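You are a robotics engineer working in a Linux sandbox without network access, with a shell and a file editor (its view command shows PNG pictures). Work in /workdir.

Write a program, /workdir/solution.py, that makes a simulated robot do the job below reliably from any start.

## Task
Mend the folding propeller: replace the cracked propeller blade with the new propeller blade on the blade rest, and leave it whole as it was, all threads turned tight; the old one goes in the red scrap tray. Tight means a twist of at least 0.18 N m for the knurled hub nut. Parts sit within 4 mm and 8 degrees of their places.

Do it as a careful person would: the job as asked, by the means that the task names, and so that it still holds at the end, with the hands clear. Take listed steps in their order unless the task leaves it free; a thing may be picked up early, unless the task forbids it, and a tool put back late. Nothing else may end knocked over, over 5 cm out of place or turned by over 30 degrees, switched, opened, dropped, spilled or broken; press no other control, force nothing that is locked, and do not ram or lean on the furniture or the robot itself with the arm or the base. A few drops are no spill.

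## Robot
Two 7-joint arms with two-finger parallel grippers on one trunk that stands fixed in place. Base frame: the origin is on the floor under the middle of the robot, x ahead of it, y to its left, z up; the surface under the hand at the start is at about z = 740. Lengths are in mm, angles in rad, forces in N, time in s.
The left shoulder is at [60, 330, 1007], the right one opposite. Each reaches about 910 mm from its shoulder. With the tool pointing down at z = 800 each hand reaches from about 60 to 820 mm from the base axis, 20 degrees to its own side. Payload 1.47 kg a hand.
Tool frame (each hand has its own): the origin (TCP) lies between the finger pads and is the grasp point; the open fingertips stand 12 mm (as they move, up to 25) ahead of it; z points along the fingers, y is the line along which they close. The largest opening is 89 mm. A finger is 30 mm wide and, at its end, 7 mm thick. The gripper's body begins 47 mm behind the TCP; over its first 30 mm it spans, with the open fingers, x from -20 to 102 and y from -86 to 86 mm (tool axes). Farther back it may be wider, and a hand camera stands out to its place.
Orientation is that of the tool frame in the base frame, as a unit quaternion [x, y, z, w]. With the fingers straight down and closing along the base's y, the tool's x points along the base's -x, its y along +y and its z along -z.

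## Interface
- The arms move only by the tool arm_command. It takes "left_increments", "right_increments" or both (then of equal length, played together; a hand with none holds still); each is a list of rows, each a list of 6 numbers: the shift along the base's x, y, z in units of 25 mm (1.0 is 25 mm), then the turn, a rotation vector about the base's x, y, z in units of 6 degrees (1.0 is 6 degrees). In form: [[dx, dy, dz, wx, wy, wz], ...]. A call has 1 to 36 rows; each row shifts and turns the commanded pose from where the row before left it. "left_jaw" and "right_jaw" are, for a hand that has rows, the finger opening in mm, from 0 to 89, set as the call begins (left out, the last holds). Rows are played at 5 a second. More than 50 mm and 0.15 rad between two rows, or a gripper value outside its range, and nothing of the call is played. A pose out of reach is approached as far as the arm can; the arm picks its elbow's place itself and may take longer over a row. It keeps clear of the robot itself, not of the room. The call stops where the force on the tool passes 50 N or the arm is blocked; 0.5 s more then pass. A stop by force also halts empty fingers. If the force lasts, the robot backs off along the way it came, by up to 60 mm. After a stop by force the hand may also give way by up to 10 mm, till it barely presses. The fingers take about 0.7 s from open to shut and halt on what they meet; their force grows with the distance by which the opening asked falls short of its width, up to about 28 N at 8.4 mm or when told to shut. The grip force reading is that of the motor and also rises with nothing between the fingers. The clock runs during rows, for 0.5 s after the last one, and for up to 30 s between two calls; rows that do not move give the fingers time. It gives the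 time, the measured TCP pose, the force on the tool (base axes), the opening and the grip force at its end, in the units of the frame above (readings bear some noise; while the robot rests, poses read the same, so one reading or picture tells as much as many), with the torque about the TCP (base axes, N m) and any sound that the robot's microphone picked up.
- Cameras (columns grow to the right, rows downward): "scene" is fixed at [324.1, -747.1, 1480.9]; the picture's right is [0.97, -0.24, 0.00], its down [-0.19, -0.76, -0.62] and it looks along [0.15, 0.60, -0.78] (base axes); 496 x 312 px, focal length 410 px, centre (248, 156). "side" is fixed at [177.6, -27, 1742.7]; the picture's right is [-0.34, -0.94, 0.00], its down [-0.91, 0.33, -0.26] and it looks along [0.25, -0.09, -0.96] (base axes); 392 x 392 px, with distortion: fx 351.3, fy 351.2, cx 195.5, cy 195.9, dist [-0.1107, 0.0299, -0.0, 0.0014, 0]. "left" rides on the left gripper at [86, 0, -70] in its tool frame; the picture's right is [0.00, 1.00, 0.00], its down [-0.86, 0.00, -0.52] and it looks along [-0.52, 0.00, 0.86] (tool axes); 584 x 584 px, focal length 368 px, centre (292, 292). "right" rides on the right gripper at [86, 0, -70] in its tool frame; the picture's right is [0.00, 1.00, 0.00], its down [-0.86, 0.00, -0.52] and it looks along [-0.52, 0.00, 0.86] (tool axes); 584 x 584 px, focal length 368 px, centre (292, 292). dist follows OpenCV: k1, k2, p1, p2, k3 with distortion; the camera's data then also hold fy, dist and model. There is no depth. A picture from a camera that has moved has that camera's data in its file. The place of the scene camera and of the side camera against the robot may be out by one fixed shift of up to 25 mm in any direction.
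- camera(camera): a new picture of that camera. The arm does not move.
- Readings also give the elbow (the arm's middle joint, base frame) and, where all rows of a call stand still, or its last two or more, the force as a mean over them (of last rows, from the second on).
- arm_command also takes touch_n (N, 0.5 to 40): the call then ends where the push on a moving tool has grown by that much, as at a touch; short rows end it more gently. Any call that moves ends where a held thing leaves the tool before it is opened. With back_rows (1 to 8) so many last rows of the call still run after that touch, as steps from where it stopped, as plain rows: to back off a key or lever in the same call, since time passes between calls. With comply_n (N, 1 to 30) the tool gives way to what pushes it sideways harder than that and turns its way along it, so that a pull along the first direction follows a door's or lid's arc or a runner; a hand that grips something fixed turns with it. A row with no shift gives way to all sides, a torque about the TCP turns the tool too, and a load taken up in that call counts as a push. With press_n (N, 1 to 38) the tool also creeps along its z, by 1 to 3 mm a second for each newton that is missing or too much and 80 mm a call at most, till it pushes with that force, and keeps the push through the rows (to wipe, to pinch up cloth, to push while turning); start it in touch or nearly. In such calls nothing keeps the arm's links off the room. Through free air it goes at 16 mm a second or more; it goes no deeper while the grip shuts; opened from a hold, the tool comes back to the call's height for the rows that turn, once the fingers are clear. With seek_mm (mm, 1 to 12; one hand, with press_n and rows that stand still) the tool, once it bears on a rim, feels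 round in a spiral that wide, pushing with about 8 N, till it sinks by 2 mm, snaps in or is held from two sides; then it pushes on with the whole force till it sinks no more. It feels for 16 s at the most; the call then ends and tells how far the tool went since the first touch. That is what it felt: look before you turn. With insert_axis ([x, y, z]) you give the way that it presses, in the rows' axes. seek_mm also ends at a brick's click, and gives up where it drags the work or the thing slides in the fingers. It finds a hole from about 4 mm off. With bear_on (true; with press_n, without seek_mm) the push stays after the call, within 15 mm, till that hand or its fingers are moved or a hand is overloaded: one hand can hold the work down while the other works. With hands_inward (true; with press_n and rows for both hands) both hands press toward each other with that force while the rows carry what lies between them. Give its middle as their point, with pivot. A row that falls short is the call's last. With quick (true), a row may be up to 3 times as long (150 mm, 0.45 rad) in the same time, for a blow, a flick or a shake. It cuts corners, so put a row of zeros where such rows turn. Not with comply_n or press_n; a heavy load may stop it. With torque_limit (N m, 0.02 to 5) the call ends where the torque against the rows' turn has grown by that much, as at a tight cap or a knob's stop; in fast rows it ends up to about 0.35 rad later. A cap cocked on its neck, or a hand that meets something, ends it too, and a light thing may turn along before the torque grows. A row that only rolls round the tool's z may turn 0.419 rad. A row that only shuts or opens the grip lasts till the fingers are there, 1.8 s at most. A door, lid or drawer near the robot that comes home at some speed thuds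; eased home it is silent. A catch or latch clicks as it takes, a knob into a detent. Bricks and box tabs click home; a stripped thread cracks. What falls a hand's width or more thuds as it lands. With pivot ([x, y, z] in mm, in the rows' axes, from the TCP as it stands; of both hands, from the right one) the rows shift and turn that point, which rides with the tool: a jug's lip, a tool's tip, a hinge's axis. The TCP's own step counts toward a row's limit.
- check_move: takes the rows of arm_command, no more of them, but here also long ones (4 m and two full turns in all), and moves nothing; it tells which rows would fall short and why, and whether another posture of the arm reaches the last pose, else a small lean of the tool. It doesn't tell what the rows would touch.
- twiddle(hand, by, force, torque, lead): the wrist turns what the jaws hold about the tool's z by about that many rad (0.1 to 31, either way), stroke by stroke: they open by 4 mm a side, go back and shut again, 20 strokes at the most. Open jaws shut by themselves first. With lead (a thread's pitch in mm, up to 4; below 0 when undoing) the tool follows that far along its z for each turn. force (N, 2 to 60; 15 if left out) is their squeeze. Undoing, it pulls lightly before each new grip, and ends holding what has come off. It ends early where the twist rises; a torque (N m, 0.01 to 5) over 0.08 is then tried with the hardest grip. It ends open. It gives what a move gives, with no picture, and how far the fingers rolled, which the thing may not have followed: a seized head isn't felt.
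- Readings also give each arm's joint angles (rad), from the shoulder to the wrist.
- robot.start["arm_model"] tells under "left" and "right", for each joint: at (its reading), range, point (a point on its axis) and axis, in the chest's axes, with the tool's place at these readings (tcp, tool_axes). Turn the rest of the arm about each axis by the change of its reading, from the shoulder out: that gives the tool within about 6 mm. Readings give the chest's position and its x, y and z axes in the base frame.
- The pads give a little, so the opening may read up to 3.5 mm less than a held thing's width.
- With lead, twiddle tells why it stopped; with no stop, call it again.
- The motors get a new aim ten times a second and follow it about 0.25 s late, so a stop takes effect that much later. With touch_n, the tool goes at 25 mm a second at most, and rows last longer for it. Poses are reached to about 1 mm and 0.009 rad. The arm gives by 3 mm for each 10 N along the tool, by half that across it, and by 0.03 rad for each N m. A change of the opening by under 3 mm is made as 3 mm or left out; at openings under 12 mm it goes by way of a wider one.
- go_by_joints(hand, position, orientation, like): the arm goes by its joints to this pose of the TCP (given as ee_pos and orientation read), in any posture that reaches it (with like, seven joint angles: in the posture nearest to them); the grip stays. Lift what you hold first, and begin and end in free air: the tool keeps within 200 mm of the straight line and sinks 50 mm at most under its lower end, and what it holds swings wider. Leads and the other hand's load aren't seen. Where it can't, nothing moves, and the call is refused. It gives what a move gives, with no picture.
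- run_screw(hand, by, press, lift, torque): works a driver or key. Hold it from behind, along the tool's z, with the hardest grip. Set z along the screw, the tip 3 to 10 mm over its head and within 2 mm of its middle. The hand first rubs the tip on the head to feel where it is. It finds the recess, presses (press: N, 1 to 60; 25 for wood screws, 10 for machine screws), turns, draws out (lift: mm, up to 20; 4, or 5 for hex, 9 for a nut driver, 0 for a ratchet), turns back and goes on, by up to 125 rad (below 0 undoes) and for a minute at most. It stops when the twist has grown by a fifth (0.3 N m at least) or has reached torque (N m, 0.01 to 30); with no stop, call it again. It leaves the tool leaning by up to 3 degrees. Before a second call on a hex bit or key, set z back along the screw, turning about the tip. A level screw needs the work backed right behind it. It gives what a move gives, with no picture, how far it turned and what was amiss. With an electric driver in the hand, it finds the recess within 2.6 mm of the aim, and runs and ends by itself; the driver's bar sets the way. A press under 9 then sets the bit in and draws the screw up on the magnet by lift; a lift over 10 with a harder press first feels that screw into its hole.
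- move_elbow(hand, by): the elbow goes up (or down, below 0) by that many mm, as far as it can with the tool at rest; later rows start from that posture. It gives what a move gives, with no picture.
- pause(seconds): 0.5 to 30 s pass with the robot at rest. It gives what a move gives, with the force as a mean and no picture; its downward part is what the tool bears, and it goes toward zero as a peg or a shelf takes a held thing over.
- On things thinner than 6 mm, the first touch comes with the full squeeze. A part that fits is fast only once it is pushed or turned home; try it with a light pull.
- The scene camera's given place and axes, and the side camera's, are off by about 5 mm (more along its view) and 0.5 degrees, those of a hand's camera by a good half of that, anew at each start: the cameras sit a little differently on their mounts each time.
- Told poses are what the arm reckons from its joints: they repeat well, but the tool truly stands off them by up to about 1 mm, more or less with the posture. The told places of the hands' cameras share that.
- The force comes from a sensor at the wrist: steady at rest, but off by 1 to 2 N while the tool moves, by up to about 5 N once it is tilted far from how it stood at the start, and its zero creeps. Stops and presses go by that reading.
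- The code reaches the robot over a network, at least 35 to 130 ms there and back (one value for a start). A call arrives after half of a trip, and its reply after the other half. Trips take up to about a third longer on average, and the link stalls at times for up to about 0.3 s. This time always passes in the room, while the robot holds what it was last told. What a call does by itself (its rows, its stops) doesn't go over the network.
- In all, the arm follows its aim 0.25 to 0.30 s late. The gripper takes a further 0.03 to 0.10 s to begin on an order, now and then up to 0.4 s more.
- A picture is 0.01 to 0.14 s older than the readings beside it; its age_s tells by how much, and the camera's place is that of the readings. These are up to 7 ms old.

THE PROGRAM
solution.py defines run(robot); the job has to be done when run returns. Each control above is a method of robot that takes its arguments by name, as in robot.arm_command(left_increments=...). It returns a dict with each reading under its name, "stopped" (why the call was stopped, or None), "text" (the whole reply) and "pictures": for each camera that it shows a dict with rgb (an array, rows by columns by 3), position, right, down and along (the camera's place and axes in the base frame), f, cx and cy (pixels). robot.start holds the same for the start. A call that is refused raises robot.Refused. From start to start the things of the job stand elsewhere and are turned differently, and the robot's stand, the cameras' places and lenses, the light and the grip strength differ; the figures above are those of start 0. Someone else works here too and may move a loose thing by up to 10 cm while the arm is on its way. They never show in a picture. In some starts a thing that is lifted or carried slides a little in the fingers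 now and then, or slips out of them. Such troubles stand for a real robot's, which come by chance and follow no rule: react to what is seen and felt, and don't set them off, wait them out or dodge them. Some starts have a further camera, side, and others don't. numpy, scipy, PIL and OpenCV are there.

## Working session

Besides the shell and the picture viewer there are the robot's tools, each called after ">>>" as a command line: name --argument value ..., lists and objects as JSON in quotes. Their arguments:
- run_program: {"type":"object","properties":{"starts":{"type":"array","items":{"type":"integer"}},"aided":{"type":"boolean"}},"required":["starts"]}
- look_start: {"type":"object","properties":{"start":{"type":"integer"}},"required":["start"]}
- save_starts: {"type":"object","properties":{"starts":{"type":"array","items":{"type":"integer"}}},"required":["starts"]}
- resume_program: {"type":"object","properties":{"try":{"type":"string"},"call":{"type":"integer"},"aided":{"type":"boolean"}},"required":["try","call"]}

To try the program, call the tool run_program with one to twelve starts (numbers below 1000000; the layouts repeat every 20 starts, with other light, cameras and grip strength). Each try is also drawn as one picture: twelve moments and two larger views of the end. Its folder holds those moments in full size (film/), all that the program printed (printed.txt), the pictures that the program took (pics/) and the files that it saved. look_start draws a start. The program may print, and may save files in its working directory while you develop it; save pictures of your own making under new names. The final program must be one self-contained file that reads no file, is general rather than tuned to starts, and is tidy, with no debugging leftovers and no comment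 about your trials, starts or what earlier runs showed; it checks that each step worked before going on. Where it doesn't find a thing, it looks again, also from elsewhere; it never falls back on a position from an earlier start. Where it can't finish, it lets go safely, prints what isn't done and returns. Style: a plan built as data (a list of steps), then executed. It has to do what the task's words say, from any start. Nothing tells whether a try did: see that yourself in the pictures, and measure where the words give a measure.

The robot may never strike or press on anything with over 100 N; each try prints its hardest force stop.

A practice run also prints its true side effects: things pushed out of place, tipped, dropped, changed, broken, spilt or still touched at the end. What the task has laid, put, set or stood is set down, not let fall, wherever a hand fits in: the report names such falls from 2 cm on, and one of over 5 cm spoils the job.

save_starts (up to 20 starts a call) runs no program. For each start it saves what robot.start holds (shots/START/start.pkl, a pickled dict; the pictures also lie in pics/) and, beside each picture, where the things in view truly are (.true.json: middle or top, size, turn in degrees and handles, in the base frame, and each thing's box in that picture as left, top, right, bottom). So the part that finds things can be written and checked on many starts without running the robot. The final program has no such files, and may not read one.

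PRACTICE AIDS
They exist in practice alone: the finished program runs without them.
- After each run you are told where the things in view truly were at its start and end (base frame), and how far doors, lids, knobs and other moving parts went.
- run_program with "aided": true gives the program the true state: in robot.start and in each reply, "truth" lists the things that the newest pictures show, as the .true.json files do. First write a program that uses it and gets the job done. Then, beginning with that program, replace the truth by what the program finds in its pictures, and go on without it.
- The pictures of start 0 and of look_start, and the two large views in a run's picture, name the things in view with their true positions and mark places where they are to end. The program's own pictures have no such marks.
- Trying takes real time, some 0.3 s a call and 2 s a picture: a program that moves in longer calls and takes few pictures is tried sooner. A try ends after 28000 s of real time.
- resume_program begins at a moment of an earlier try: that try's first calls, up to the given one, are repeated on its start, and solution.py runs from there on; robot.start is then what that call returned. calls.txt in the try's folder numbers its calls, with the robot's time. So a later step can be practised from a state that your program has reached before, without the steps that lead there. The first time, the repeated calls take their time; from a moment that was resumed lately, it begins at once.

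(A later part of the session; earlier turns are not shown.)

>>> run_program --starts '[0,8,3,11,14,17]' --aided true

```text
start 0: the program ran to its end; ended at 1391 s after 464 calls; force stops 0; side effects: none; picture: runs/031_start0/film.png
truly, at the start (base frame, mm): motor stand middle [456.0, -118.0, 795.0], turned -82.0 degrees; propeller blade middle [375.0, -393.0, 753.0], turned -88.0 degrees; propeller blade middle [441.0, -12.0, 804.0], turned 98.0 degrees; blade clamp middle [456.0, -118.0, 817.0], turned -82.0 degrees; spinner cap middle [456.0, -118.0, 842.0], turned -82.0 degrees; cracked propeller blade middle [470.0, -224.0, 804.0], turned -82.0 degrees; red scrap tray top [395.0, 152.0, 744.0], turned -78.0 degrees; red scrap tray middle [395.0, 152.0, 755.0], turned -78.0 degrees; blade rest middle [375.0, -398.0, 751.0], turned -88.0 degrees
truly, at the end (base frame, mm): motor stand middle [455.0, -118.0, 795.0], turned -82.0 degrees; propeller blade middle [468.0, -224.0, 804.0], turned -83.0 degrees; propeller blade middle [442.0, -13.0, 804.0], turned 97.0 degrees; blade clamp middle [456.0, -118.0, 817.0], turned -82.0 degrees; spinner cap middle [455.0, -118.0, 842.0], turned -58.0 degrees; cracked propeller blade middle [387.0, 149.0, 748.0], turned -82.0 degrees; red scrap tray top [395.0, 152.0, 744.0], turned -78.0 degrees; red scrap tray middle [395.0, 152.0, 755.0], turned -78.0 degrees; leaflet middle [780.0, -247.0, 873.0], turned -90.0 degrees; blade rest middle [374.0, -398.0, 751.0], turned -88.0 degrees
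While trying to lift off the blade clamp: there is no room on the table for the blade clamp.
The propeller is mended, and the cracked blade is in the scrap tray.

start 8: the program ran to its end; ended at 1300 s after 492 calls; force stops 0; side effects: none; picture: runs/031_start8/film.png
truly, at the start (base frame, mm): motor stand middle [432.0, -351.0, 795.0], turned -44.0 degrees; propeller blade middle [288.0, -494.0, 753.0], turned -90.0 degrees; propeller blade middle [355.0, -277.0, 804.0], turned 136.0 degrees; blade clamp middle [432.0, -351.0, 817.0], turned -44.0 degrees; spinner cap middle [432.0, -351.0, 842.0], turned -44.0 degrees; cracked propeller blade middle [509.0, -424.0, 804.0], turned -44.0 degrees; red scrap tray top [297.0, 36.0, 744.0], turned -84.0 degrees; red scrap tray middle [297.0, 36.0, 755.0], turned -84.0 degrees; blade rest middle [288.0, -500.0, 751.0], turned -90.0 degrees; chequered cloth middle [738.0, 119.0, 768.0], its own corners [[625.0, 177.0, 747.0], [640.0, 99.0, 743.0], [801.0, -4.0, 749.0], [891.0, 113.0, 756.0]], 20% lying open; leaflet middle [746.0, -313.0, 873.0], turned -96.0 degrees
truly, at the end (base frame, mm): motor stand middle [431.0, -351.0, 795.0], turned -44.0 degrees; propeller blade middle [288.0, -494.0, 753.0], turned -90.0 degrees; propeller blade middle [354.0, -277.0, 804.0], turned 136.0 degrees; blade clamp middle [431.0, -351.0, 817.0], turned -44.0 degrees; knurled hub nut middle [552.0, -10.0, 752.0], turned -171.0 degrees; spinner cap middle [476.0, -98.0, 763.0], turned -90.0 degrees; cracked propeller blade middle [508.0, -424.0, 804.0], turned -44.0 degrees; red scrap tray top [297.0, 36.0, 744.0], turned -84.0 degrees; chequered cloth middle [738.0, 119.0, 768.0], its own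 corners [[625.0, 177.0, 747.0], [640.0, 99.0, 743.0], [801.0, -4.0, 749.0], [891.0, 113.0, 756.0]], 20% lying open; red scrap tray middle [297.0, 36.0, 755.0], turned -84.0 degrees; leaflet middle [750.0, -315.0, 873.0], turned -95.0 degrees
While trying to undo the hub nut: the hub nut slipped out of the fingers.
While trying to undo the hub nut: the hand fell short.
While trying to undo the hub nut: the hand fell short.
While trying to undo the hub nut: the hub nut is nowhere to be seen.
While trying to undo the hub nut: the hub nut is nowhere to be seen.
While trying to undo the hub nut: the hub nut is nowhere to be seen.
While trying to undo the hub nut: something is in the way of the hand.
While trying to undo the hub nut: the hub nut is nowhere to be seen.
Not done: undo the hub nut; lift off the blade clamp; make room over the scrap tray; put the cracked blade in the scrap tray; put the new blade on its pin; set the new blade straight; set the other blade straight; put the blade clamp back; put the hub nut back; tighten the hub nut; snap the spinner cap back on.

start 3: the program ran to its end; ended at 521 s after 219 calls; force stops 0; side effects: fp spinner is still touched; picture: runs/031_start3/film.png
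truly, at the start (base frame, mm): motor stand middle [414.0, -230.0, 795.0], turned -87.0 degrees; propeller blade middle [406.0, -477.0, 753.0], turned -116.0 degrees; propeller blade middle [409.0, -124.0, 804.0], turned 93.0 degrees; blade clamp middle [414.0, -231.0, 817.0], turned -87.0 degrees; spinner cap middle [414.0, -230.0, 842.0], turned -87.0 degrees; cracked propeller blade middle [419.0, -337.0, 804.0], turned -87.0 degrees; red scrap tray top [362.0, 43.0, 744.0], turned -87.0 degrees; blade rest middle [403.0, -482.0, 751.0], turned -116.0 degrees; red scrap tray middle [362.0, 43.0, 755.0], turned -87.0 degrees; leaflet middle [787.0, -344.0, 873.0], turned -95.0 degrees; chequered cloth middle [838.0, 119.0, 768.0], its own corners [[725.0, 177.0, 747.0], [740.0, 99.0, 743.0], [901.0, -4.0, 749.0], [991.0, 113.0, 756.0]], 20% lying open
truly, at the end (base frame, mm): motor stand middle [414.0, -230.0, 795.0], turned -87.0 degrees; propeller blade middle [406.0, -477.0, 753.0], turned -116.0 degrees; propeller blade middle [409.0, -124.0, 804.0], turned 93.0 degrees; blade clamp middle [414.0, -230.0, 817.0], turned -87.0 degrees; knurled hub nut middle [414.0, -230.0, 831.0], turned -87.0 degrees; spinner cap middle [556.0, -569.0, 763.0], turned -108.0 degrees; cracked propeller blade middle [419.0, -337.0, 804.0], turned -87.0 degrees; red scrap tray top [362.0, 43.0, 744.0], turned -87.0 degrees; blade rest middle [403.0, -482.0, 751.0], turned -116.0 degrees; orange t-shirt middle [804.0, -708.0, 786.0], its own corners (two of the hem, then the upper outer ends) [[903.0, -751.0, 742.0], [871.0, -733.0, 741.0], [901.0, -669.0, 770.0], [900.0, -683.0, 744.0]], the middle of its top edge [745.0, -687.0, 819.0], 12% lying open; leaflet middle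 [787.0, -344.0, 873.0], turned -95.0 degrees
While trying to pull off the spinner cap: the spinner cap is not to be made out in the fingers.
While trying to pull off the spinner cap: the spinner cap is not to be made out in the fingers.
While trying to pull off the spinner cap: something lies where the spinner cap was to go.
While trying to pull off the spinner cap: something lies where the spinner cap was to go.
While trying to pull off the spinner cap: something lies where the spinner cap was to go.
While trying to pull off the spinner cap: something lies where the spinner cap was to go.
While trying to pull off the spinner cap: something lies where the spinner cap was to go.
While trying to pull off the spinner cap: something lies where the spinner cap was to go.
While trying to take the hand clear: something lies where the spinner cap was to go.
While trying to take the hand clear: something lies where the spinner cap was to go.
While trying to take the hand clear: something lies where the spinner cap was to go.
While trying to take the hand clear: something lies where the spinner cap was to go.
While trying to take the hand clear: something lies where the spinner cap was to go.
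While trying to take the hand clear: something lies where the spinner cap was to go.
While trying to take the hand clear: something lies where the spinner cap was to go.
While trying to take the hand clear: something lies where the spinner cap was to go.
Not done: pull off the spinner cap; undo the hub nut; lift off the blade clamp; make room over the scrap tray; put the cracked blade in the scrap tray; put the new blade on its pin; set the new blade straight; set the other blade straight; put the blade clamp back; put the hub nut back; tighten the hub nut; snap the spinner cap back on.

start 11: the program ran to its end; ended at 1476 s after 501 calls; force stops 0; side effects: none; picture: runs/031_start11/film.png
truly, at the start (base frame, mm): motor stand middle [450.0, -56.0, 795.0], turned -38.0 degrees; propeller blade middle [311.0, -319.0, 753.0], turned -94.0 degrees; propeller blade middle [366.0, 9.0, 804.0], turned 142.0 degrees; blade clamp middle [450.0, -56.0, 817.0], turned -38.0 degrees; spinner cap middle [450.0, -56.0, 842.0], turned -38.0 degrees; cracked propeller blade middle [534.0, -121.0, 804.0], turned -38.0 degrees; red scrap tray top [338.0, 233.0, 744.0], turned -101.0 degrees; red scrap tray middle [338.0, 233.0, 755.0], turned -101.0 degrees; blade rest middle [311.0, -324.0, 751.0], turned -95.0 degrees
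truly, at the end (base frame, mm): motor stand middle [450.0, -56.0, 795.0], turned -38.0 degrees; propeller blade middle [535.0, -120.0, 804.0], turned -37.0 degrees; propeller blade middle [366.0, 9.0, 804.0], turned 142.0 degrees; blade clamp middle [450.0, -56.0, 817.0], turned 142.0 degrees; spinner cap middle [450.0, -56.0, 842.0], turned 171.0 degrees; cracked propeller blade middle [328.0, 227.0, 748.0], turned 87.0 degrees; red scrap tray top [338.0, 233.0, 744.0], turned -101.0 degrees; leaflet middle [808.0, -79.0, 873.0], turned -93.0 degrees; blade rest middle [311.0, -325.0, 751.0], turned -95.0 degrees; red scrap tray middle [338.0, 233.0, 755.0], turned -101.0 degrees
While trying to undo the hub nut: the hub nut slipped out of the fingers.
The propeller is mended, and the cracked blade is in the scrap tray.

start 14: the program ran to its end; ended at 1564 s after 558 calls; force stops 0; side effects: none; picture: runs/031_start14/film.png
truly, at the start (base frame, mm): motor stand middle [464.0, -1.0, 795.0], turned -72.0 degrees; propeller blade middle [455.0, -322.0, 753.0], turned -70.0 degrees; propeller blade middle [431.0, 100.0, 804.0], turned 108.0 degrees; blade clamp middle [464.0, -1.0, 817.0], turned -72.0 degrees; spinner cap middle [464.0, -1.0, 842.0], turned -72.0 degrees; cracked propeller blade middle [498.0, -102.0, 804.0], turned -72.0 degrees; red scrap tray top [440.0, 228.0, 744.0], turned -90.0 degrees; red scrap tray middle [440.0, 228.0, 755.0], turned -90.0 degrees; blade rest middle [456.0, -327.0, 751.0], turned -70.0 degrees
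truly, at the end (base frame, mm): motor stand middle [461.0, -6.0, 795.0], turned -69.0 degrees; propeller blade middle [499.0, -105.0, 804.0], turned -69.0 degrees; propeller blade middle [422.0, 93.0, 804.0], turned 112.0 degrees; blade clamp middle [461.0, -6.0, 817.0], turned 112.0 degrees; spinner cap middle [461.0, -6.0, 842.0], turned 159.0 degrees; cracked propeller blade middle [445.0, 240.0, 748.0], turned 86.0 degrees; red scrap tray top [440.0, 228.0, 744.0], turned -90.0 degrees; red scrap tray middle [440.0, 228.0, 755.0], turned -90.0 degrees; blade rest middle [457.0, -330.0, 751.0], turned -70.0 degrees
While trying to pull off the spinner cap: the spinner cap slipped out of the fingers.
While trying to lift off the blade clamp: the blade clamp slipped out of the fingers.
While trying to lift off the blade clamp: the blade clamp slipped out of the fingers.
While trying to lift off the blade clamp: there is no room on the table for the blade clamp.
While trying to lift off the blade clamp: the fingers did not close on the blade clamp.
While trying to lift off the blade clamp: there is no room on the table for the blade clamp.
While trying to snap the spinner cap back on: the spinner cap slipped out of the fingers.
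The propeller is mended, and the cracked blade is in the scrap tray.

start 17: the program ran to its end; ended at 531 s after 247 calls; force stops 0; side effects: none; picture: runs/031_start17/film.png
truly, at the start (base frame, mm): motor stand middle [495.0, 53.0, 795.0], turned -90.0 degrees; propeller blade middle [297.0, -372.0, 753.0], turned -63.0 degrees; propeller blade middle [495.0, 160.0, 804.0], turned 90.0 degrees; blade clamp middle [495.0, 53.0, 817.0], turned -90.0 degrees; spinner cap middle [495.0, 53.0, 842.0], turned -90.0 degrees; cracked propeller blade middle [495.0, -53.0, 804.0], turned -90.0 degrees; red scrap tray top [265.0, 173.0, 744.0], turned -86.0 degrees; leaflet middle [741.0, -102.0, 873.0], turned -79.0 degrees; red scrap tray middle [265.0, 173.0, 755.0], turned -86.0 degrees; blade rest middle [299.0, -377.0, 751.0], turned -63.0 degrees
truly, at the end (base frame, mm): motor stand middle [495.0, 53.0, 795.0], turned -90.0 degrees; propeller blade middle [297.0, -372.0, 753.0], turned -63.0 degrees; propeller blade middle [495.0, 160.0, 804.0], turned 90.0 degrees; blade clamp middle [495.0, 53.0, 817.0], turned -90.0 degrees; knurled hub nut middle [495.0, 53.0, 831.0], turned -90.0 degrees; spinner cap middle [347.0, -109.0, 763.0], turned -139.0 degrees; cracked propeller blade middle [495.0, -53.0, 804.0], turned -90.0 degrees; red scrap tray top [265.0, 173.0, 744.0], turned -86.0 degrees; blade rest middle [299.0, -377.0, 751.0], turned -63.0 degrees; red scrap tray middle [265.0, 173.0, 755.0], turned -86.0 degrees; leaflet middle [741.0, -102.0, 873.0], turned -79.0 degrees
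While trying to pull off the spinner cap: the spinner cap does not stay where it is put.
While trying to pull off the spinner cap: the spinner cap is not to be made out in the fingers.
While trying to pull off the spinner cap: the spinner cap is not to be made out in the fingers.
While trying to pull off the spinner cap: the spinner cap is not to be made out in the fingers.
While trying to pull off the spinner cap: the spinner cap is not to be made out in the fingers.
While trying to pull off the spinner cap: the spinner cap is not to be made out in the fingers.
While trying to pull off the spinner cap: the spinner cap is not to be made out in the fingers.
While trying to pull off the spinner cap: the spinner cap is not to be made out in the fingers.
Not done: pull off the spinner cap; undo the hub nut; lift off the blade clamp; make room over the scrap tray; put the cracked blade in the scrap tray; put the new blade on its pin; set the new blade straight; set the other blade straight; put the blade clamp back; put the hub nut back; tighten the hub nut; snap the spinner cap back on.
```

```bash
cd /workdir; ls dev; wc -l dev/vis.py dev/ctl.py dev/vis_028.py dev/ctl_028.py; cat dev/mk.sh
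```

```text
a1.py
base.py
c1.py
c2.py
c3.py
c4.py
c5.py
c6.py
c7.py
chk.sh
crop.py
ctl.py
ctl_015.py
ctl_028.py
drophook.py
droptest.py
e1.py
e10.py
e2.py
e3.py
e4.py
e5.py
e6.py
e7.py
e8.py
e9.py
ev.py
ev2.py
hook.py
lg.sh
mk.sh
mont.py
solution_020.py
solution_028.py
t0.py
t1.py
t2.py
t3.py
t4.py
t5.py
t6.py
t7.py
tumblehook.py
u0.py
u1.py
u2.py
u3.py
v0.py
vis.py
vis_015.py
vis_028.py
   501 dev/vis.py
   866 dev/ctl.py
   484 dev/vis_028.py
   798 dev/ctl_028.py
  2649 total
#!/bin/bash
cd /workdir; if [ "$1" = final ]; then cat dev/vis.py dev/ctl.py > solution.py; else cat dev/vis.py dev/ctl.py dev/hook.py > solution.py; fi; python -m py_compile solution.py && wc -l solution.py; rm -rf __pycache__
```

```bash
cd /workdir; cat dev/ctl.py
```

```text
# ------------------------------------------------------------------------------------ arm

SHOULDER, LEFT_SHOULDER = np.array([60.0, -330.0]), pose(60, 330)
CARRY = 915.0           # the hand's height on its way: what it holds then clears the hub
TURNING_X = 430.0       # on this line a held blade swings clear of the robot and the table's back
WRIST_GAP = 15          # the wrist cannot point the hand's x this nearly away from the shoulder
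STILL = [0.0] * 6


class Trouble(Exception):
    """Something did not go as planned; the step may be tried again."""


class FellShort(Trouble):
    """The arm does not reach as far as it was sent."""


def polar(H):
    """The distance and the bearing of a pose from the shoulder."""
    dx, dy = H[:2, 3] - SHOULDER
    return np.hypot(dx, dy), np.degrees(np.arctan2(dy, dx))


def reach_at(z):
    return 64 + np.sqrt(645 ** 2 - (z - 760) ** 2)


def workable(H):
    """Whether the hand can come down to this pose from its carrying height."""
    distance, bearing = polar(H)
    return (140 < distance < reach_at(CARRY) and abs(wrap(yaw_of(H) - bearing)) > WRIST_GAP
            and apart(H, LEFT_SHOULDER) > 170)


def can_lean(H):
    """Whether the hand can also lean far over toward its x there, with the wrist clear of the table."""
    (distance, bearing), wrist = polar(H), H @ pose(240)
    return (workable(H) and 300 < distance < 650 and 30 < abs(wrap(yaw_of(H) - bearing)) < 115
            and wrist[0, 3] > 200 and polar(wrist)[0] < 670)


def within_reach(H):
    """The upright pose nearest to H that the hand can take."""
    distance, bearing = polar(H)
    wrist = np.clip((yaw_of(H) - bearing) % 360, WRIST_GAP, 360 - WRIST_GAP)
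    return pose(*SHOULDER, H[2, 3], bearing) @ pose(np.clip(distance, 200, reach_at(H[2, 3])), yaw=wrist)


def rows_between(start, end, step, turn=None):
    """Rows that go straight from start to end while the yaw changes by turn, or the short way."""
    if turn is None:
        turn = wrap(yaw_of(end) - yaw_of(start))
    shift = end[:3, 3] - start[:3, 3]
    lean, last_lean = (offset(levelled(H), H) for H in (start, end))
    count = int(max(np.linalg.norm(shift) / step, (abs(turn) + np.linalg.norm(last_lean - lean)) / 8)) + 1
    attitudes = Rotation.from_matrix(
        [moved(pose(yaw=yaw_of(start) + share * turn), lean + share * (last_lean - lean))[:3, :3]
         for share in np.linspace(0, 1, count + 1)])
    spins = np.degrees((attitudes[1:] * attitudes[:-1].inv()).as_rotvec())
    return np.c_[np.tile(shift / count / 25, (count, 1)), spins / 6].tolist() + [STILL]


class Arm:
    """The right arm with its fingers and its camera."""

    def __init__(self, robot):
        self.robot, self.reading = robot, dict(robot.start)
        self.aim = self.hand                         # the pose that the arm was last told
        self.held = None                             # the part in the fingers
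        self.mount, self.tint = np.zeros(6), None    # the camera's error of place, and its colour cast
        self.sounds = ''

    def pose_of(self, side):
        H = pose(*self.reading[side + '_ee_pos'])
        H[:3, :3] = Rotation.from_quat(self.reading[side + '_orientation']).as_matrix() @ TOOL_TO_HAND
        return H

    @property
    def hand(self):
        return self.pose_of('right')

    @property
    def opening(self):
        return self.reading['right_width']

    @property
    def carrying_height(self):
        """The height of the hand at which all that hangs from it clears the hub."""
        return np.clip(CARRY + self.held.hang - 38, CARRY, 1000) if self.held else CARRY

    def call(self, control, **arguments):
        """Use one of the robot's controls. Returns why it stopped early, if it did."""
        try:
            reply = getattr(self.robot, control)(**arguments)
        except self.robot.Refused as refusal:
            raise Trouble(f'{control} was refused: {refusal}') from refusal
        self.reading.update(reply)
        self.sounds += ''.join(line for line in reply['text'].splitlines() if line.startswith('heard'))
        stopped = reply.get('stopped') or ''
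        if self.held and ('left the tool' in stopped or self.opening < 1):
            part, self.held, self.aim = self.held, None, self.hand
            part.place = None
            raise Trouble(f'the {part.name} slipped out of the fingers')
        return stopped

    def play(self, rows, side='right', **options):
        for first in range(0, len(rows), 36):
            stopped = self.call('arm_command', **{side + '_increments': rows[first:first + 36]}, **options)
            if stopped:
                return stopped
        return ''

    def swing_to(self, target, like, side='right'):
        """Go to target by the joints, into the posture nearest to like."""
        orientation = Rotation.from_matrix(target[:3, :3] @ TOOL_TO_HAND).as_quat()
        self.call('go_by_joints', hand=side, position=target[:3, 3].tolist(),
                  orientation=orientation.tolist(), like=like)
        self.aim = self.hand

    def move(self, target, step=35, turn=None, opening=None):
        """Go straight to target through free air."""
        options = {} if opening is None else {'right_jaw': opening}
        stopped = self.play(rows_between(self.aim, target, step, turn), **options)
        miss = offset(target, self.hand)
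        if stopped or np.abs(miss).max() > 4:
            self.aim = self.hand
            raise Trouble(f'the hand was stopped ({stopped})') if stopped else FellShort('the hand fell short')
        self.aim = moved(target, 0.3 * miss)

    def feel(self, z, touch, step=5):
        """Go straight up or down to height z, but end at a push of touch N. Returns whether it did."""
        stopped = self.play(rows_between(self.aim, at_height(self.aim, z), step), touch_n=touch)
        if not stopped and abs(self.hand[2, 3] - z) > touch / 2 + 4:
            self.aim = self.hand
            raise FellShort('the hand fell short')
        self.aim = at_height(self.aim, self.hand[2, 3] if stopped else z)
        return bool(stopped)

    def rise(self, z):
        if self.aim[2, 3] < z - 1:
            self.move(at_height(self.aim, z), step=15)

    def turn_to(self, target):
        """The change of yaw that takes the hand to target without passing the wrist's limit."""
        here, there = polar(self.aim)[1], polar(target)[1]
        wrist = 180 - np.degrees(self.reading['right_joint angles'][6])
        wrist += wrap(yaw_of(self.aim) - here - wrist)
        return (yaw_of(target) - there) % 360 - wrist + there - here

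    def travel(self, target, opening=None):
        """Go to target: up, across, and feeling the way down."""
        z, turn = target[2, 3], self.turn_to(target)
        if apart(self.aim, target) < 10 and abs(turn) < 10:
            self.rise(z)
            height = self.aim[2, 3]
        else:
            self.rise(self.carrying_height)
            height = max(self.carrying_height, z)
        if self.held and abs(turn) > 45:
            first, second = (within_reach(pose(TURNING_X, H[1, 3], height, yaw_of(H))) for H in (self.aim, target))
            self.move(first, turn=wrap(yaw_of(first) - yaw_of(self.aim)))
            self.move(second, turn=self.turn_to(second))
            turn = self.turn_to(target)
        self.move(at_height(target, height), turn=turn, opening=opening)
        if z < height - 1 and self.feel(z, touch=10):
            raise Trouble('something is in the way of the hand')

    def set_opening(self, opening):
        if self.play([STILL] * 3, right_jaw=opening):
            self.aim = self.hand

    def twiddle(self, **arguments):
        stopped = self.call('twiddle', hand='right', **arguments)
        self.aim = self.hand
        return stopped

    def look(self):
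        self.call('camera', camera='right')
        view = View(self.reading['pictures']['right'], self.hand, self.opening, self.mount, self.tint)
        self.tint = view.tint
        return view

    def look_from(self, target, opening=89):
        self.travel(target, None if self.held else opening)
        return self.look()

    def glance_from(self, target):
        """A picture from as near to target as the hand gets."""
        try:
            return self.look_from(within_reach(target))
        except FellShort:
            return self.look()


# ---------------------------------------------------------------------------------- parts

BAND = np.array([[x, y, 7] for x in range(44, 55, 2) for y in range(-6, 7, 3)])   # red on the cracked blade
# Points on top of the stand: its foot, the block on that, the motor, the hub's plate, the pins and the shaft.
STAND_TOPS = np.r_[plane_grid((-80, 81), (-55, 56), 12, 10).reshape(-1, 3),
                   np.r_[oval(13, 7, 1, 40, 12) + [0, 43, 0, 0, 0, 0], circle(30, 50, 24), oval(38, 22, 19, 58, 24),
                         circle(3, 78, 4, PIN_RADIUS), circle(3, 78, 4, -PIN_RADIUS), circle(3, 110, 4)][:, :3]]
TRAY_RIM = oval(115, 45, 6, 30, 200)[:, :3]
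TRAY_FLOOR = 4
BODY = (-102, 20, 86, 47)            # the gripper's body as a box: x from and to, half of y, its bottom
LANE = (-40, 270, 45, -25)           # the room that the hand takes when it leans over

# A way to grip a part: how far along it, the hand's yaw on it, the TCP's height over its underside
# and its width there. A spare hold only serves to get the part out of an awkward place.
Hold = namedtuple('Hold', 'along turn depth width spare', defaults=[False])


@dataclass(eq=False)
class Part:
    """A part of the propeller: how it is handled, and where it is."""
    name: str
    shape: Shape
    seat: np.ndarray                 # its place in the stand's frame
    height: float
    holds: list
    entry: float                     # it first meets the hub this high over its seat
    home: float                      # once it is lower than this over its seat, it has gone on
    touch: float                     # the push with which it is put on, in N
    lying: tuple                     # how far it may be rolled, pitched and yawed where it lies
    swaying: tuple                   # the same in the fingers
    cracked: bool = False

    def __post_init__(self):
        self.forms = [self]                         # the part as it should lie, and as it may have fallen
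        self.place = None                           # where it was last seen lying
        self.hold = self.holds[0]
        self.grip = pose(z=-self.hold.depth)        # its pose in the hand's frame
        self.missed = []                            # the holds that have failed since one last worked

    def may_fall(self, **form):
        self.forms.append(replace(self, **form))

    @property
    def opening(self):
        return min(self.hold.width + 16, 89)

    @property
    def is_round(self):
        return len(self.shape.yaws) == 1

    @property
    def hang(self):
        """How far under the TCP the held part, or else the fingers, reach."""
        return max(-apply(self.grip, flat(self.shape.plan, 0))[:, 2].min(), fingertips(self.hold.width))

    @property
    def sits_well(self):
        return not self.hold.spare and tilt_of(self.grip) < 8 and self.grip[2, 3] > -self.hold.depth - 12

    def matches(self, view, X):
        """Whether what lies at X has this part's colours. Bare metal may have any, as it mirrors."""
        if self.shape is BLADE:
            red = view.share('red', apply(X, BAND))
            return red > 0.15 if self.cracked else red < 0.5
        return self.shape is NUT or colour_share(self.shape, X, view) > 0.3

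    def hand_at(self, place, hold):
        """The upright pose of the hand that has this hold on the part lying at this place."""
        x, y, z = apply(place, [hold.along, 0, 6])
        return pose(x, y, max(z - 6 + hold.depth, TABLE + fingertips(hold.width)), yaw_of(place) + hold.turn)

    def hand_for(self, place):
        """The hand's pose that puts the held part there."""
        return place @ inverse(self.grip)

    def held_boxes(self):
        """The room that the hand takes with the part in it."""
        x, y, _ = apply(self.grip, flat(self.shape.plan, 0)).T
        return hand_boxes(self.hold) + [(x.min(), x.max(), np.abs(y).max(), -self.hold.depth)]

    def tops(self):
        return apply(self.place, flat(self.shape.plan, self.height))


def round_holds(depth, width):
    return [Hold(0, turn, depth, width) for turn in sorted(range(-150, 181, 30), key=abs)]


def blade(name, seat, cracked=False):
    holds = [Hold(0, turn, 26.5, 23) for turn in (0, 180)]
    holds += [Hold(along, turn, 16, 31, spare=True) for along in (80, 55, 105, 130) for turn in (0, 180)]
    return Part(name, BLADE, seat, 12, holds, entry=20, home=5, touch=6, lying=(7, 3, 4), swaying=(4, 3, 4),
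                cracked=cracked)


def hand_boxes(hold):
    """The room that the hand takes, opened for this hold, as boxes like BODY that reach upward."""
    half = hold.width / 2 + 8
    return [BODY, (-20, 20, half + 33, 22), (-15, 15, half + 13, -fingertips(hold.width))]


def gap(H, boxes, points):
    """The least distance from the points to the boxes of a hand at H; below 0 if some are inside."""
    x, y, z = apply(inverse(H), points).T
    return min(np.max([back - x, x - front, np.abs(y) - half, bottom - z], axis=0).min()
               for back, front, half, bottom in boxes)


def outline(box):
    """Points round a box, seen from above."""
    back, front, half, _ = box
    return oval((front - back) / 2, half, 1, 0, 28)[:, :3] + [(front + back) / 2, 0, 0]


def turned_like(X, yaw):
    """X or X turned half round, whichever has its yaw nearer to the given one."""
    return X if abs(wrap(yaw_of(X) - yaw)) <= 90 else X @ pose(yaw=180)


# ------------------------------------------------------------------------------------ job

LEFT_HAND_ASIDE = pose(100, 700, 1150, 60)
LEFT_SHOULDER_BACK = [1.5, 0.3, -2.95, 1.8, 0, 1.6, 2.7]
ELBOW_UP = [0, -0.3, 0, 1.9, 0, 1.4, -1.57]
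OVERVIEWS = [pose(430, -30, 1100, -90), pose(430, -336, 1100, -90), pose(430, 80, 1100, 90)]
SEARCH_SPOTS = [(430, -330), (430, -110), (400, 110), (400, -550), (610, -410), (600, -190)]
# The hand's poses in the stand's frame from which the stand and the camera's mount are measured.
STAND_VIEWS = [pose(0, 0, 260, 180), pose(0, 0, 190, 180), pose(0, 0, 170, -90),
               pose(-90, 0, 250), pose(30, 0, 250), pose(0, 0, 165)]
HOVER = 55              # the hand has a last look at a part from this high over its grip
OVER_HUB = 893.0        # the hand's height for a last look at the hub with a part in the fingers
SEEN = 0.6              # the support from which a thing counts as seen
# Where a part is tried on its seat, one place after the other.
POKES = [pose()] * 2 + [pose(yaw=a) @ pose(r, yaw=-a) for r, count in ((1.1, 6), (2.2, 10))
                        for a in np.arange(count) * 360 / count]


class Job:
    """What is known of the work place, and the actions that the plan is made of."""
< truncated lines 336-563 >
...om_matrix(relative[:3, :3]).as_euler('ZYX', degrees=True)
        on_edge = abs(roll) > 45
        part.grip = pose(relative[0, 3], 0, relative[2, 3], *((0, 0) if part.is_round else (yaw, pitch)), 90 * on_edge)
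        if part is self.nut and self.is_on(part):
            self.unscrew()
        else:
            arm.set_opening(0)
        self.check_hold(part, any_width=part.hold.spare or on_edge)
        if arm.feel(arm.aim[2, 3] + part.entry + 4, touch=30 if part is self.cap else 15, step=3):
            self.let_go(part)
            raise Trouble(f'the {part.name} is stuck')
        part.missed.clear()
        arm.rise(arm.carrying_height)
        if not (part.hold.spare or on_edge):
            self.measure_grip(part, arm.look())

    def unscrew(self):
        """Get the nut off its thread and into the fingers. High up, it may be lying loose already."""
        arm, nut = self.arm, self.nut
        if nut.place[2, 3] > TABLE + nut.seat[2, 3] + 4:
            arm.set_opening(0)
            if not arm.feel(arm.aim[2, 3] + 6, touch=5, step=2):
                return
        self.spin_nut(lambda stopped: arm.opening < nut.hold.width + 4, by=-25, lead=-1.0, force=20, torque=0.6)

    def spin_nut(self, finished, **how):
        """Turn the nut with the fingers, kept upright on the shaft, until finished says so."""
        arm, lowest = self.arm, self.stand @ raised(self.nut.seat, self.nut.hold.depth)
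        for _ in range(6):
            if finished(arm.twiddle(**how)):
                return
            self.let_go(self.nut)
            arm.move(pose(*lowest[:2, 3], max(arm.aim[2, 3], lowest[2, 3]), yaw_of(arm.aim)))
        raise Trouble('the hub nut turns without getting anywhere')

    def lay(self, part, H, floor):
        """Lower the held part under the hand's pose H till it rests on the floor, and let go of it."""
        arm = self.arm
        arm.travel(at_height(H, floor + part.hang + 20))
        arm.feel(floor + fingertips(part.hold.width) - 8, touch=3, step=2)
        if arm.hand[2, 3] > floor + part.hang + 11:
            raise Trouble(f'something lies where the {part.name} was to go')
        part.place = at_height(levelled(arm.hand @ part.grip), floor)
        self.let_go(part)

    def set_aside(self, part, leaning=False):
        """Lay the held part on bare table, near by and with room for the hand, also to lean if asked."""
        spots, boxes = self.table.grid[::3, ::3].reshape(-1, 3), part.held_boxes() + [LANE] * leaning
        low, high = np.concatenate([outline(box) for box in boxes[2:]]), outline(BODY)
        options = []
        for turn in range(-180, 180, 15 if leaning else 30):
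            H = pose(yaw=yaw_of(self.stand) + turn)
            swing = abs(self.arm.turn_to(pose(*self.arm.aim[:3, 3]) @ H))
            room, headroom = (self.table.clearance(spots[:, None] + apply(H, p)).min(1) for p in (low, high))
            merit = (5 * np.minimum(room, 40) + 8 * np.minimum(headroom, 12)
                     - 0.2 * np.linalg.norm(spots[:, :2] - self.arm.aim[:2, 3], axis=1) - 0.1 * swing)
            options += [(merit[k], *spots[k], yaw_of(H)) for k in np.flatnonzero(room > 12)]
        obstacles = np.vstack([self.obstacles(part)] + self.bad_spots)
        for _, *spot in sorted(options, reverse=True):
            H = raised(pose(*spot), fingertips(part.hold.width))
            if (can_lean if leaning else workable)(H) and gap(H, boxes, obstacles) > 24:
                self.bad_spots.append([*spot[:2], TABLE + 30])      # until it has proved good
                self.lay(part, H, TABLE)
                del self.bad_spots[-1]
                return
        raise Trouble(f'there is no room on the table for the {part.name}')

    def turn_over(self, part, angles):
        """Lay the held part down; then, for each angle, grip it leaning back and set it down leaning over."""
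        arm = self.arm
        self.set_aside(part, leaning=True)
        yaw = yaw_of(arm.aim)
        self.recover()
        if not self.look_closely(part, part.place):
            raise Trouble(f'the {part.name} does not stay where it is put')
        spot, part.place = pose(*part.place[:2, 3], TABLE, yaw), None
        middle = raised(spot, part.height / 2)
        back = spot @ pose(-10, 0, 1.5, pitch=-34) @ pose(15, 0, fingertips(part.hold.width))
        arm.travel(raised(levelled(back), HOVER))
        for angle in angles:
            arm.move(raised(back, HOVER))
            self.close_in(part, back)
            arm.set_opening(0)
            self.check_hold(part)
            arm.rise(back[2, 3] + HOVER)
            arm.move(at_height(middle @ pose(pitch=angle) @ inverse(middle) @ back, TABLE + 70))
            arm.feel(TABLE + 10, touch=4, step=2)
            self.let_go(part)
            arm.rise(TABLE + 90)
        arm.move(raised(spot, 100))

    def tray_spot(self, part):
        """The hand's pose in the tray at which it and the held blade have most room."""
        places = [self.tray @ pose(0, y, TRAY_FLOOR, way + yaw) @ pose(x) for way in (0, 180)
                  for yaw in (-8, -4, 0, 4, 8) for x in (-88, -78, -68) for y in range(-16, 17, 4)]
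        rim, obstacles, boxes = apply(self.tray, TRAY_RIM), self.obstacles(part), part.held_boxes()

        def merit(H):
            return (3 * min(gap(H, boxes, rim), 4) + min(gap(H, boxes, obstacles), 12)
                    - 0.02 * abs(self.arm.turn_to(H)) + 100 * workable(H))

        return max((place @ inverse(levelled(part.grip)) for place in places), key=merit)

    def scrap(self, part):
        """Lay the held blade in the tray."""
        view = self.arm.look_from(at_height(self.tray_spot(part), CARRY))
        tray, score = fit(TRAY, [view], self.tray, [2, 2, 0, 0, 0, 1], rounds=0, needed=0.3)
        self.tray = tray if score > SEEN else self.locate('scrap tray', TRAY, yaw_of(tray))
        self.measure_grip(part, view)
        self.lay(part, self.tray_spot(part), TABLE + TRAY_FLOOR)

    def seat_for(self, part):
        """The held part's seat, turned so that the hand can get there."""
        if not part.sits_well:
            raise Trouble(f'the {part.name} has slid in the fingers')
        for turn in (0,) if part.shape is BLADE else (0, 180):
            seat = self.stand @ part.seat @ pose(yaw=turn)
            if workable(part.hand_for(seat)):
                return seat
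        raise Trouble(f'the {part.name} cannot be put on the way it is held')

    def put_on(self, part):
        """Lower the held part gently on to its seat, trying all round it until it goes on."""
        arm = self.arm
        for poke in POKES:
            view = arm.look_from(at_height(part.hand_for(self.seat_for(part)), OVER_HUB))
            self.measure_grip(part, view)
            self.check_stand(view)
            target = part.hand_for(self.seat_for(part) @ poke)
            z = target[2, 3]
            arm.travel(at_height(target, OVER_HUB))
            if not arm.feel(z + part.entry + 4, touch=8):
                arm.feel(z - 4, part.touch, step=1.5)
            if arm.hand[2, 3] < z + part.home:
                part.place = self.stand @ part.seat
                for push in (18, 30) if part is self.cap else ():
                    if not self.is_on(part):
                        arm.feel(z - 10, push, step=1)
                return self.let_go(part)
        raise Trouble(f'the {part.name} does not go on')

    # The steps

    def get_ready(self):
        left = self.arm.pose_of('left')
        if self.arm.play(rows_between(left, LEFT_HAND_ASIDE, 35), side='left'):
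            raise Trouble('the left arm did not get out of the way')
        self.arm.swing_to(LEFT_HAND_ASIDE, LEFT_SHOULDER_BACK, side='left')
        self.arm.swing_to(OVERVIEWS[1], ELBOW_UP)

    def measure_stand(self):
        """Find the stand, then measure its place together with the camera's, and see which blade is cracked."""
        arm = self.arm
        arm.mount = np.zeros(6)
        self.overviews = [arm.glance_from(vantage) for vantage in OVERVIEWS]
        guess = self.locate('motor stand', WHOLE_STAND, -90, self.overviews)
        views = [arm.glance_from(guess @ vantage) for vantage in STAND_VIEWS]
        far = [view for view in views if view.hand[2, 3] > 960]
        delta = np.zeros(12)
        for some, reach in ((far, 16), (views, 10), (views + self.overviews, 4)):
            delta = adjust(WHOLE_STAND, some, guess, [5, 5, 0, 0, 0, 3, 3, 3, 3, 0.25, 0.25, 0.25], delta, reach)
        stand, arm.mount = moved(guess, delta[:6]), delta[6:]
        views, self.overviews = ([view.remounted(arm.mount) for view in some] for some in (views, self.overviews))
        if np.mean([support(WHOLE_STAND, stand, view) for view in views]) < 0.55:
            raise Trouble('the views of the stand do not agree')
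        sides = [stand, stand @ pose(yaw=180)]
        red = [np.mean([view.share('red', apply(X @ self.old.seat, BAND)) for view in views]) for X in sides]
        if abs(red[0] - red[1]) < 0.2:
            raise Trouble('it is not clear which blade is cracked')
        self.stand = sides[np.argmax(red)]
        for part in self.parts:
            part.place = None if part is self.new else self.stand @ part.seat

    def survey(self):
        """Map the bare table, and find the tray and the new blade."""
        self.table = TableMap(self.overviews)
        self.tray = self.locate('scrap tray', TRAY, -90, self.overviews[::-1])
        leads = [lead for view in self.overviews for lead in self.sightings(self.new, [view])]
        self.new.place, _ = max(leads, key=lambda lead: lead[1], default=(None, 0))
        self.find(self.new)

    def bring(self, part, deliver, arrived):
        """Take the part from wherever it is and deliver it, until it is seen to have arrived."""
        for _ in range(6):
            form = self.find(part)
            if form is part and arrived(part):
                return
            self.take(form)
            if form is not part and not form.hold.spare:
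                self.turn_over(form, [110])
            else:
                (deliver if form.sits_well else self.set_aside)(form)
        raise Trouble(f'the {part.name} does not stay where it is put')

    def fold(self, part, angle):
        """Turn a blade on its pin till it stands at this angle from straight out."""
        for _ in range(4):
            self.bring(part, self.put_on, self.is_on)
            goal = self.stand @ part.seat @ pose(yaw=angle)
            error = wrap(yaw_of(part.place) - yaw_of(goal))
            if abs(error) < 2:
                return
            self.reach_for(part)
            self.arm.set_opening(0)
            grip = inverse(self.arm.hand) @ part.place
            try:
                self.arm.move(self.arm.aim @ pose(yaw=-error))
            finally:
                part.place = self.arm.hand @ grip
                self.let_go(part)
            part.missed.clear()
        raise Trouble(f'the {part.name} does not stay as it is turned')

    def clear_tray(self):
        """Fold the other blade aside if it hangs where the hand has to go down into the tray."""
        H = self.tray_spot(self.old)
        if gap(H, self.old.held_boxes(), self.other.tops()) < 4:
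            self.fold(self.other, -35 * np.sign(offset(self.stand @ self.other.seat, H)[1]))

    def start_thread(self, nut):
        """Put the nut on the end of its thread. If it slips past that, it is upside down."""
        for _ in range(3):
            self.bring(nut, self.put_on, self.is_on)
            if nut.place[2, 3] > TABLE + nut.seat[2, 3] + 3:
                return
            self.take(nut)
            self.turn_over(nut, [90, 75])
        raise Trouble('the hub nut does not catch on its thread')

    def tighten(self, nut):
        self.bring(nut, self.put_on, self.is_on)
        self.reach_for(nut)
        self.spin_nut(lambda stopped: 'rose to the torque' in stopped, by=25, lead=1.0, force=15, torque=0.3)
        self.let_go(nut)
        nut.place, nut.missed = self.stand @ nut.seat, []
        self.find(nut)
        if np.abs(offset(self.stand @ nut.seat, nut.place)[:3]).max() > 2.5:
            raise Trouble('the hub nut is tight, but not down on the clamp')

    def recover(self):
        """Empty the hand, and bring the elbow up again if it has wandered off and cramps the arm."""
        if self.arm.held:
            self.set_aside(self.arm.held)
        if abs(self.arm.reading['right_joint angles'][2]) > 0.7:
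            self.withdraw()
            self.arm.swing_to(OVERVIEWS[1], ELBOW_UP)

    def withdraw(self):
        if self.arm.held:
            self.set_aside(self.arm.held)
        self.arm.rise(CARRY)
        self.arm.move(within_reach(at_height(self.arm.aim, max(self.arm.aim[2, 3], 1000))), opening=89)


# ----------------------------------------------------------------------------------- plan

Step = namedtuple('Step', 'words action arguments', defaults=[()])
ATTEMPTS = 8


def make_plan(job):
    aside, scrapped, on_hub = (job.set_aside, job.is_off), (job.scrap, job.is_in_tray), (job.put_on, job.is_on)
    return [
        Step('get the arms ready', job.get_ready),
        Step('find the propeller', job.measure_stand),
        Step('look the table over', job.survey),
        Step('pull off the spinner cap', job.bring, (job.cap, *aside)),
        Step('undo the hub nut', job.bring, (job.nut, *aside)),
        Step('lift off the blade clamp', job.bring, (job.clamp, *aside)),
        Step('make room over the scrap tray', job.clear_tray),
        Step('put the cracked blade in the scrap tray', job.bring, (job.old, *scrapped)),
        Step('put the new blade on its pin', job.bring, (job.new, *on_hub)),
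        Step('set the new blade straight', job.fold, (job.new, 0)),
        Step('set the other blade straight', job.fold, (job.other, 0)),
        Step('put the blade clamp back', job.bring, (job.clamp, *on_hub)),
        Step('put the hub nut back', job.start_thread, (job.nut,)),
        Step('tighten the hub nut', job.tighten, (job.nut,)),
        Step('snap the spinner cap back on', job.bring, (job.cap, *on_hub)),
        Step('take the hand clear', job.withdraw),
    ]


def carry_out(job, step):
    """Try a step, each time with an empty hand, until it works. Returns whether it did."""
    for attempt in range(ATTEMPTS):
        try:
            if attempt:
                job.recover()
            step.action(*step.arguments)
            return True
        except Trouble as trouble:
            print(f'While trying to {step.words}: {trouble}.')
    return False


def run(robot):
    job = Job(robot)
    plan = make_plan(job)
    for number, step in enumerate(plan):
        if not carry_out(job, step):
            carry_out(job, plan[-1])
            print('Not done: ' + '; '.join(left.words for left in plan[number:-1] or [step]) + '.')
            return
    print('The propeller is mended, and the cracked blade is in the scrap tray.')
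```

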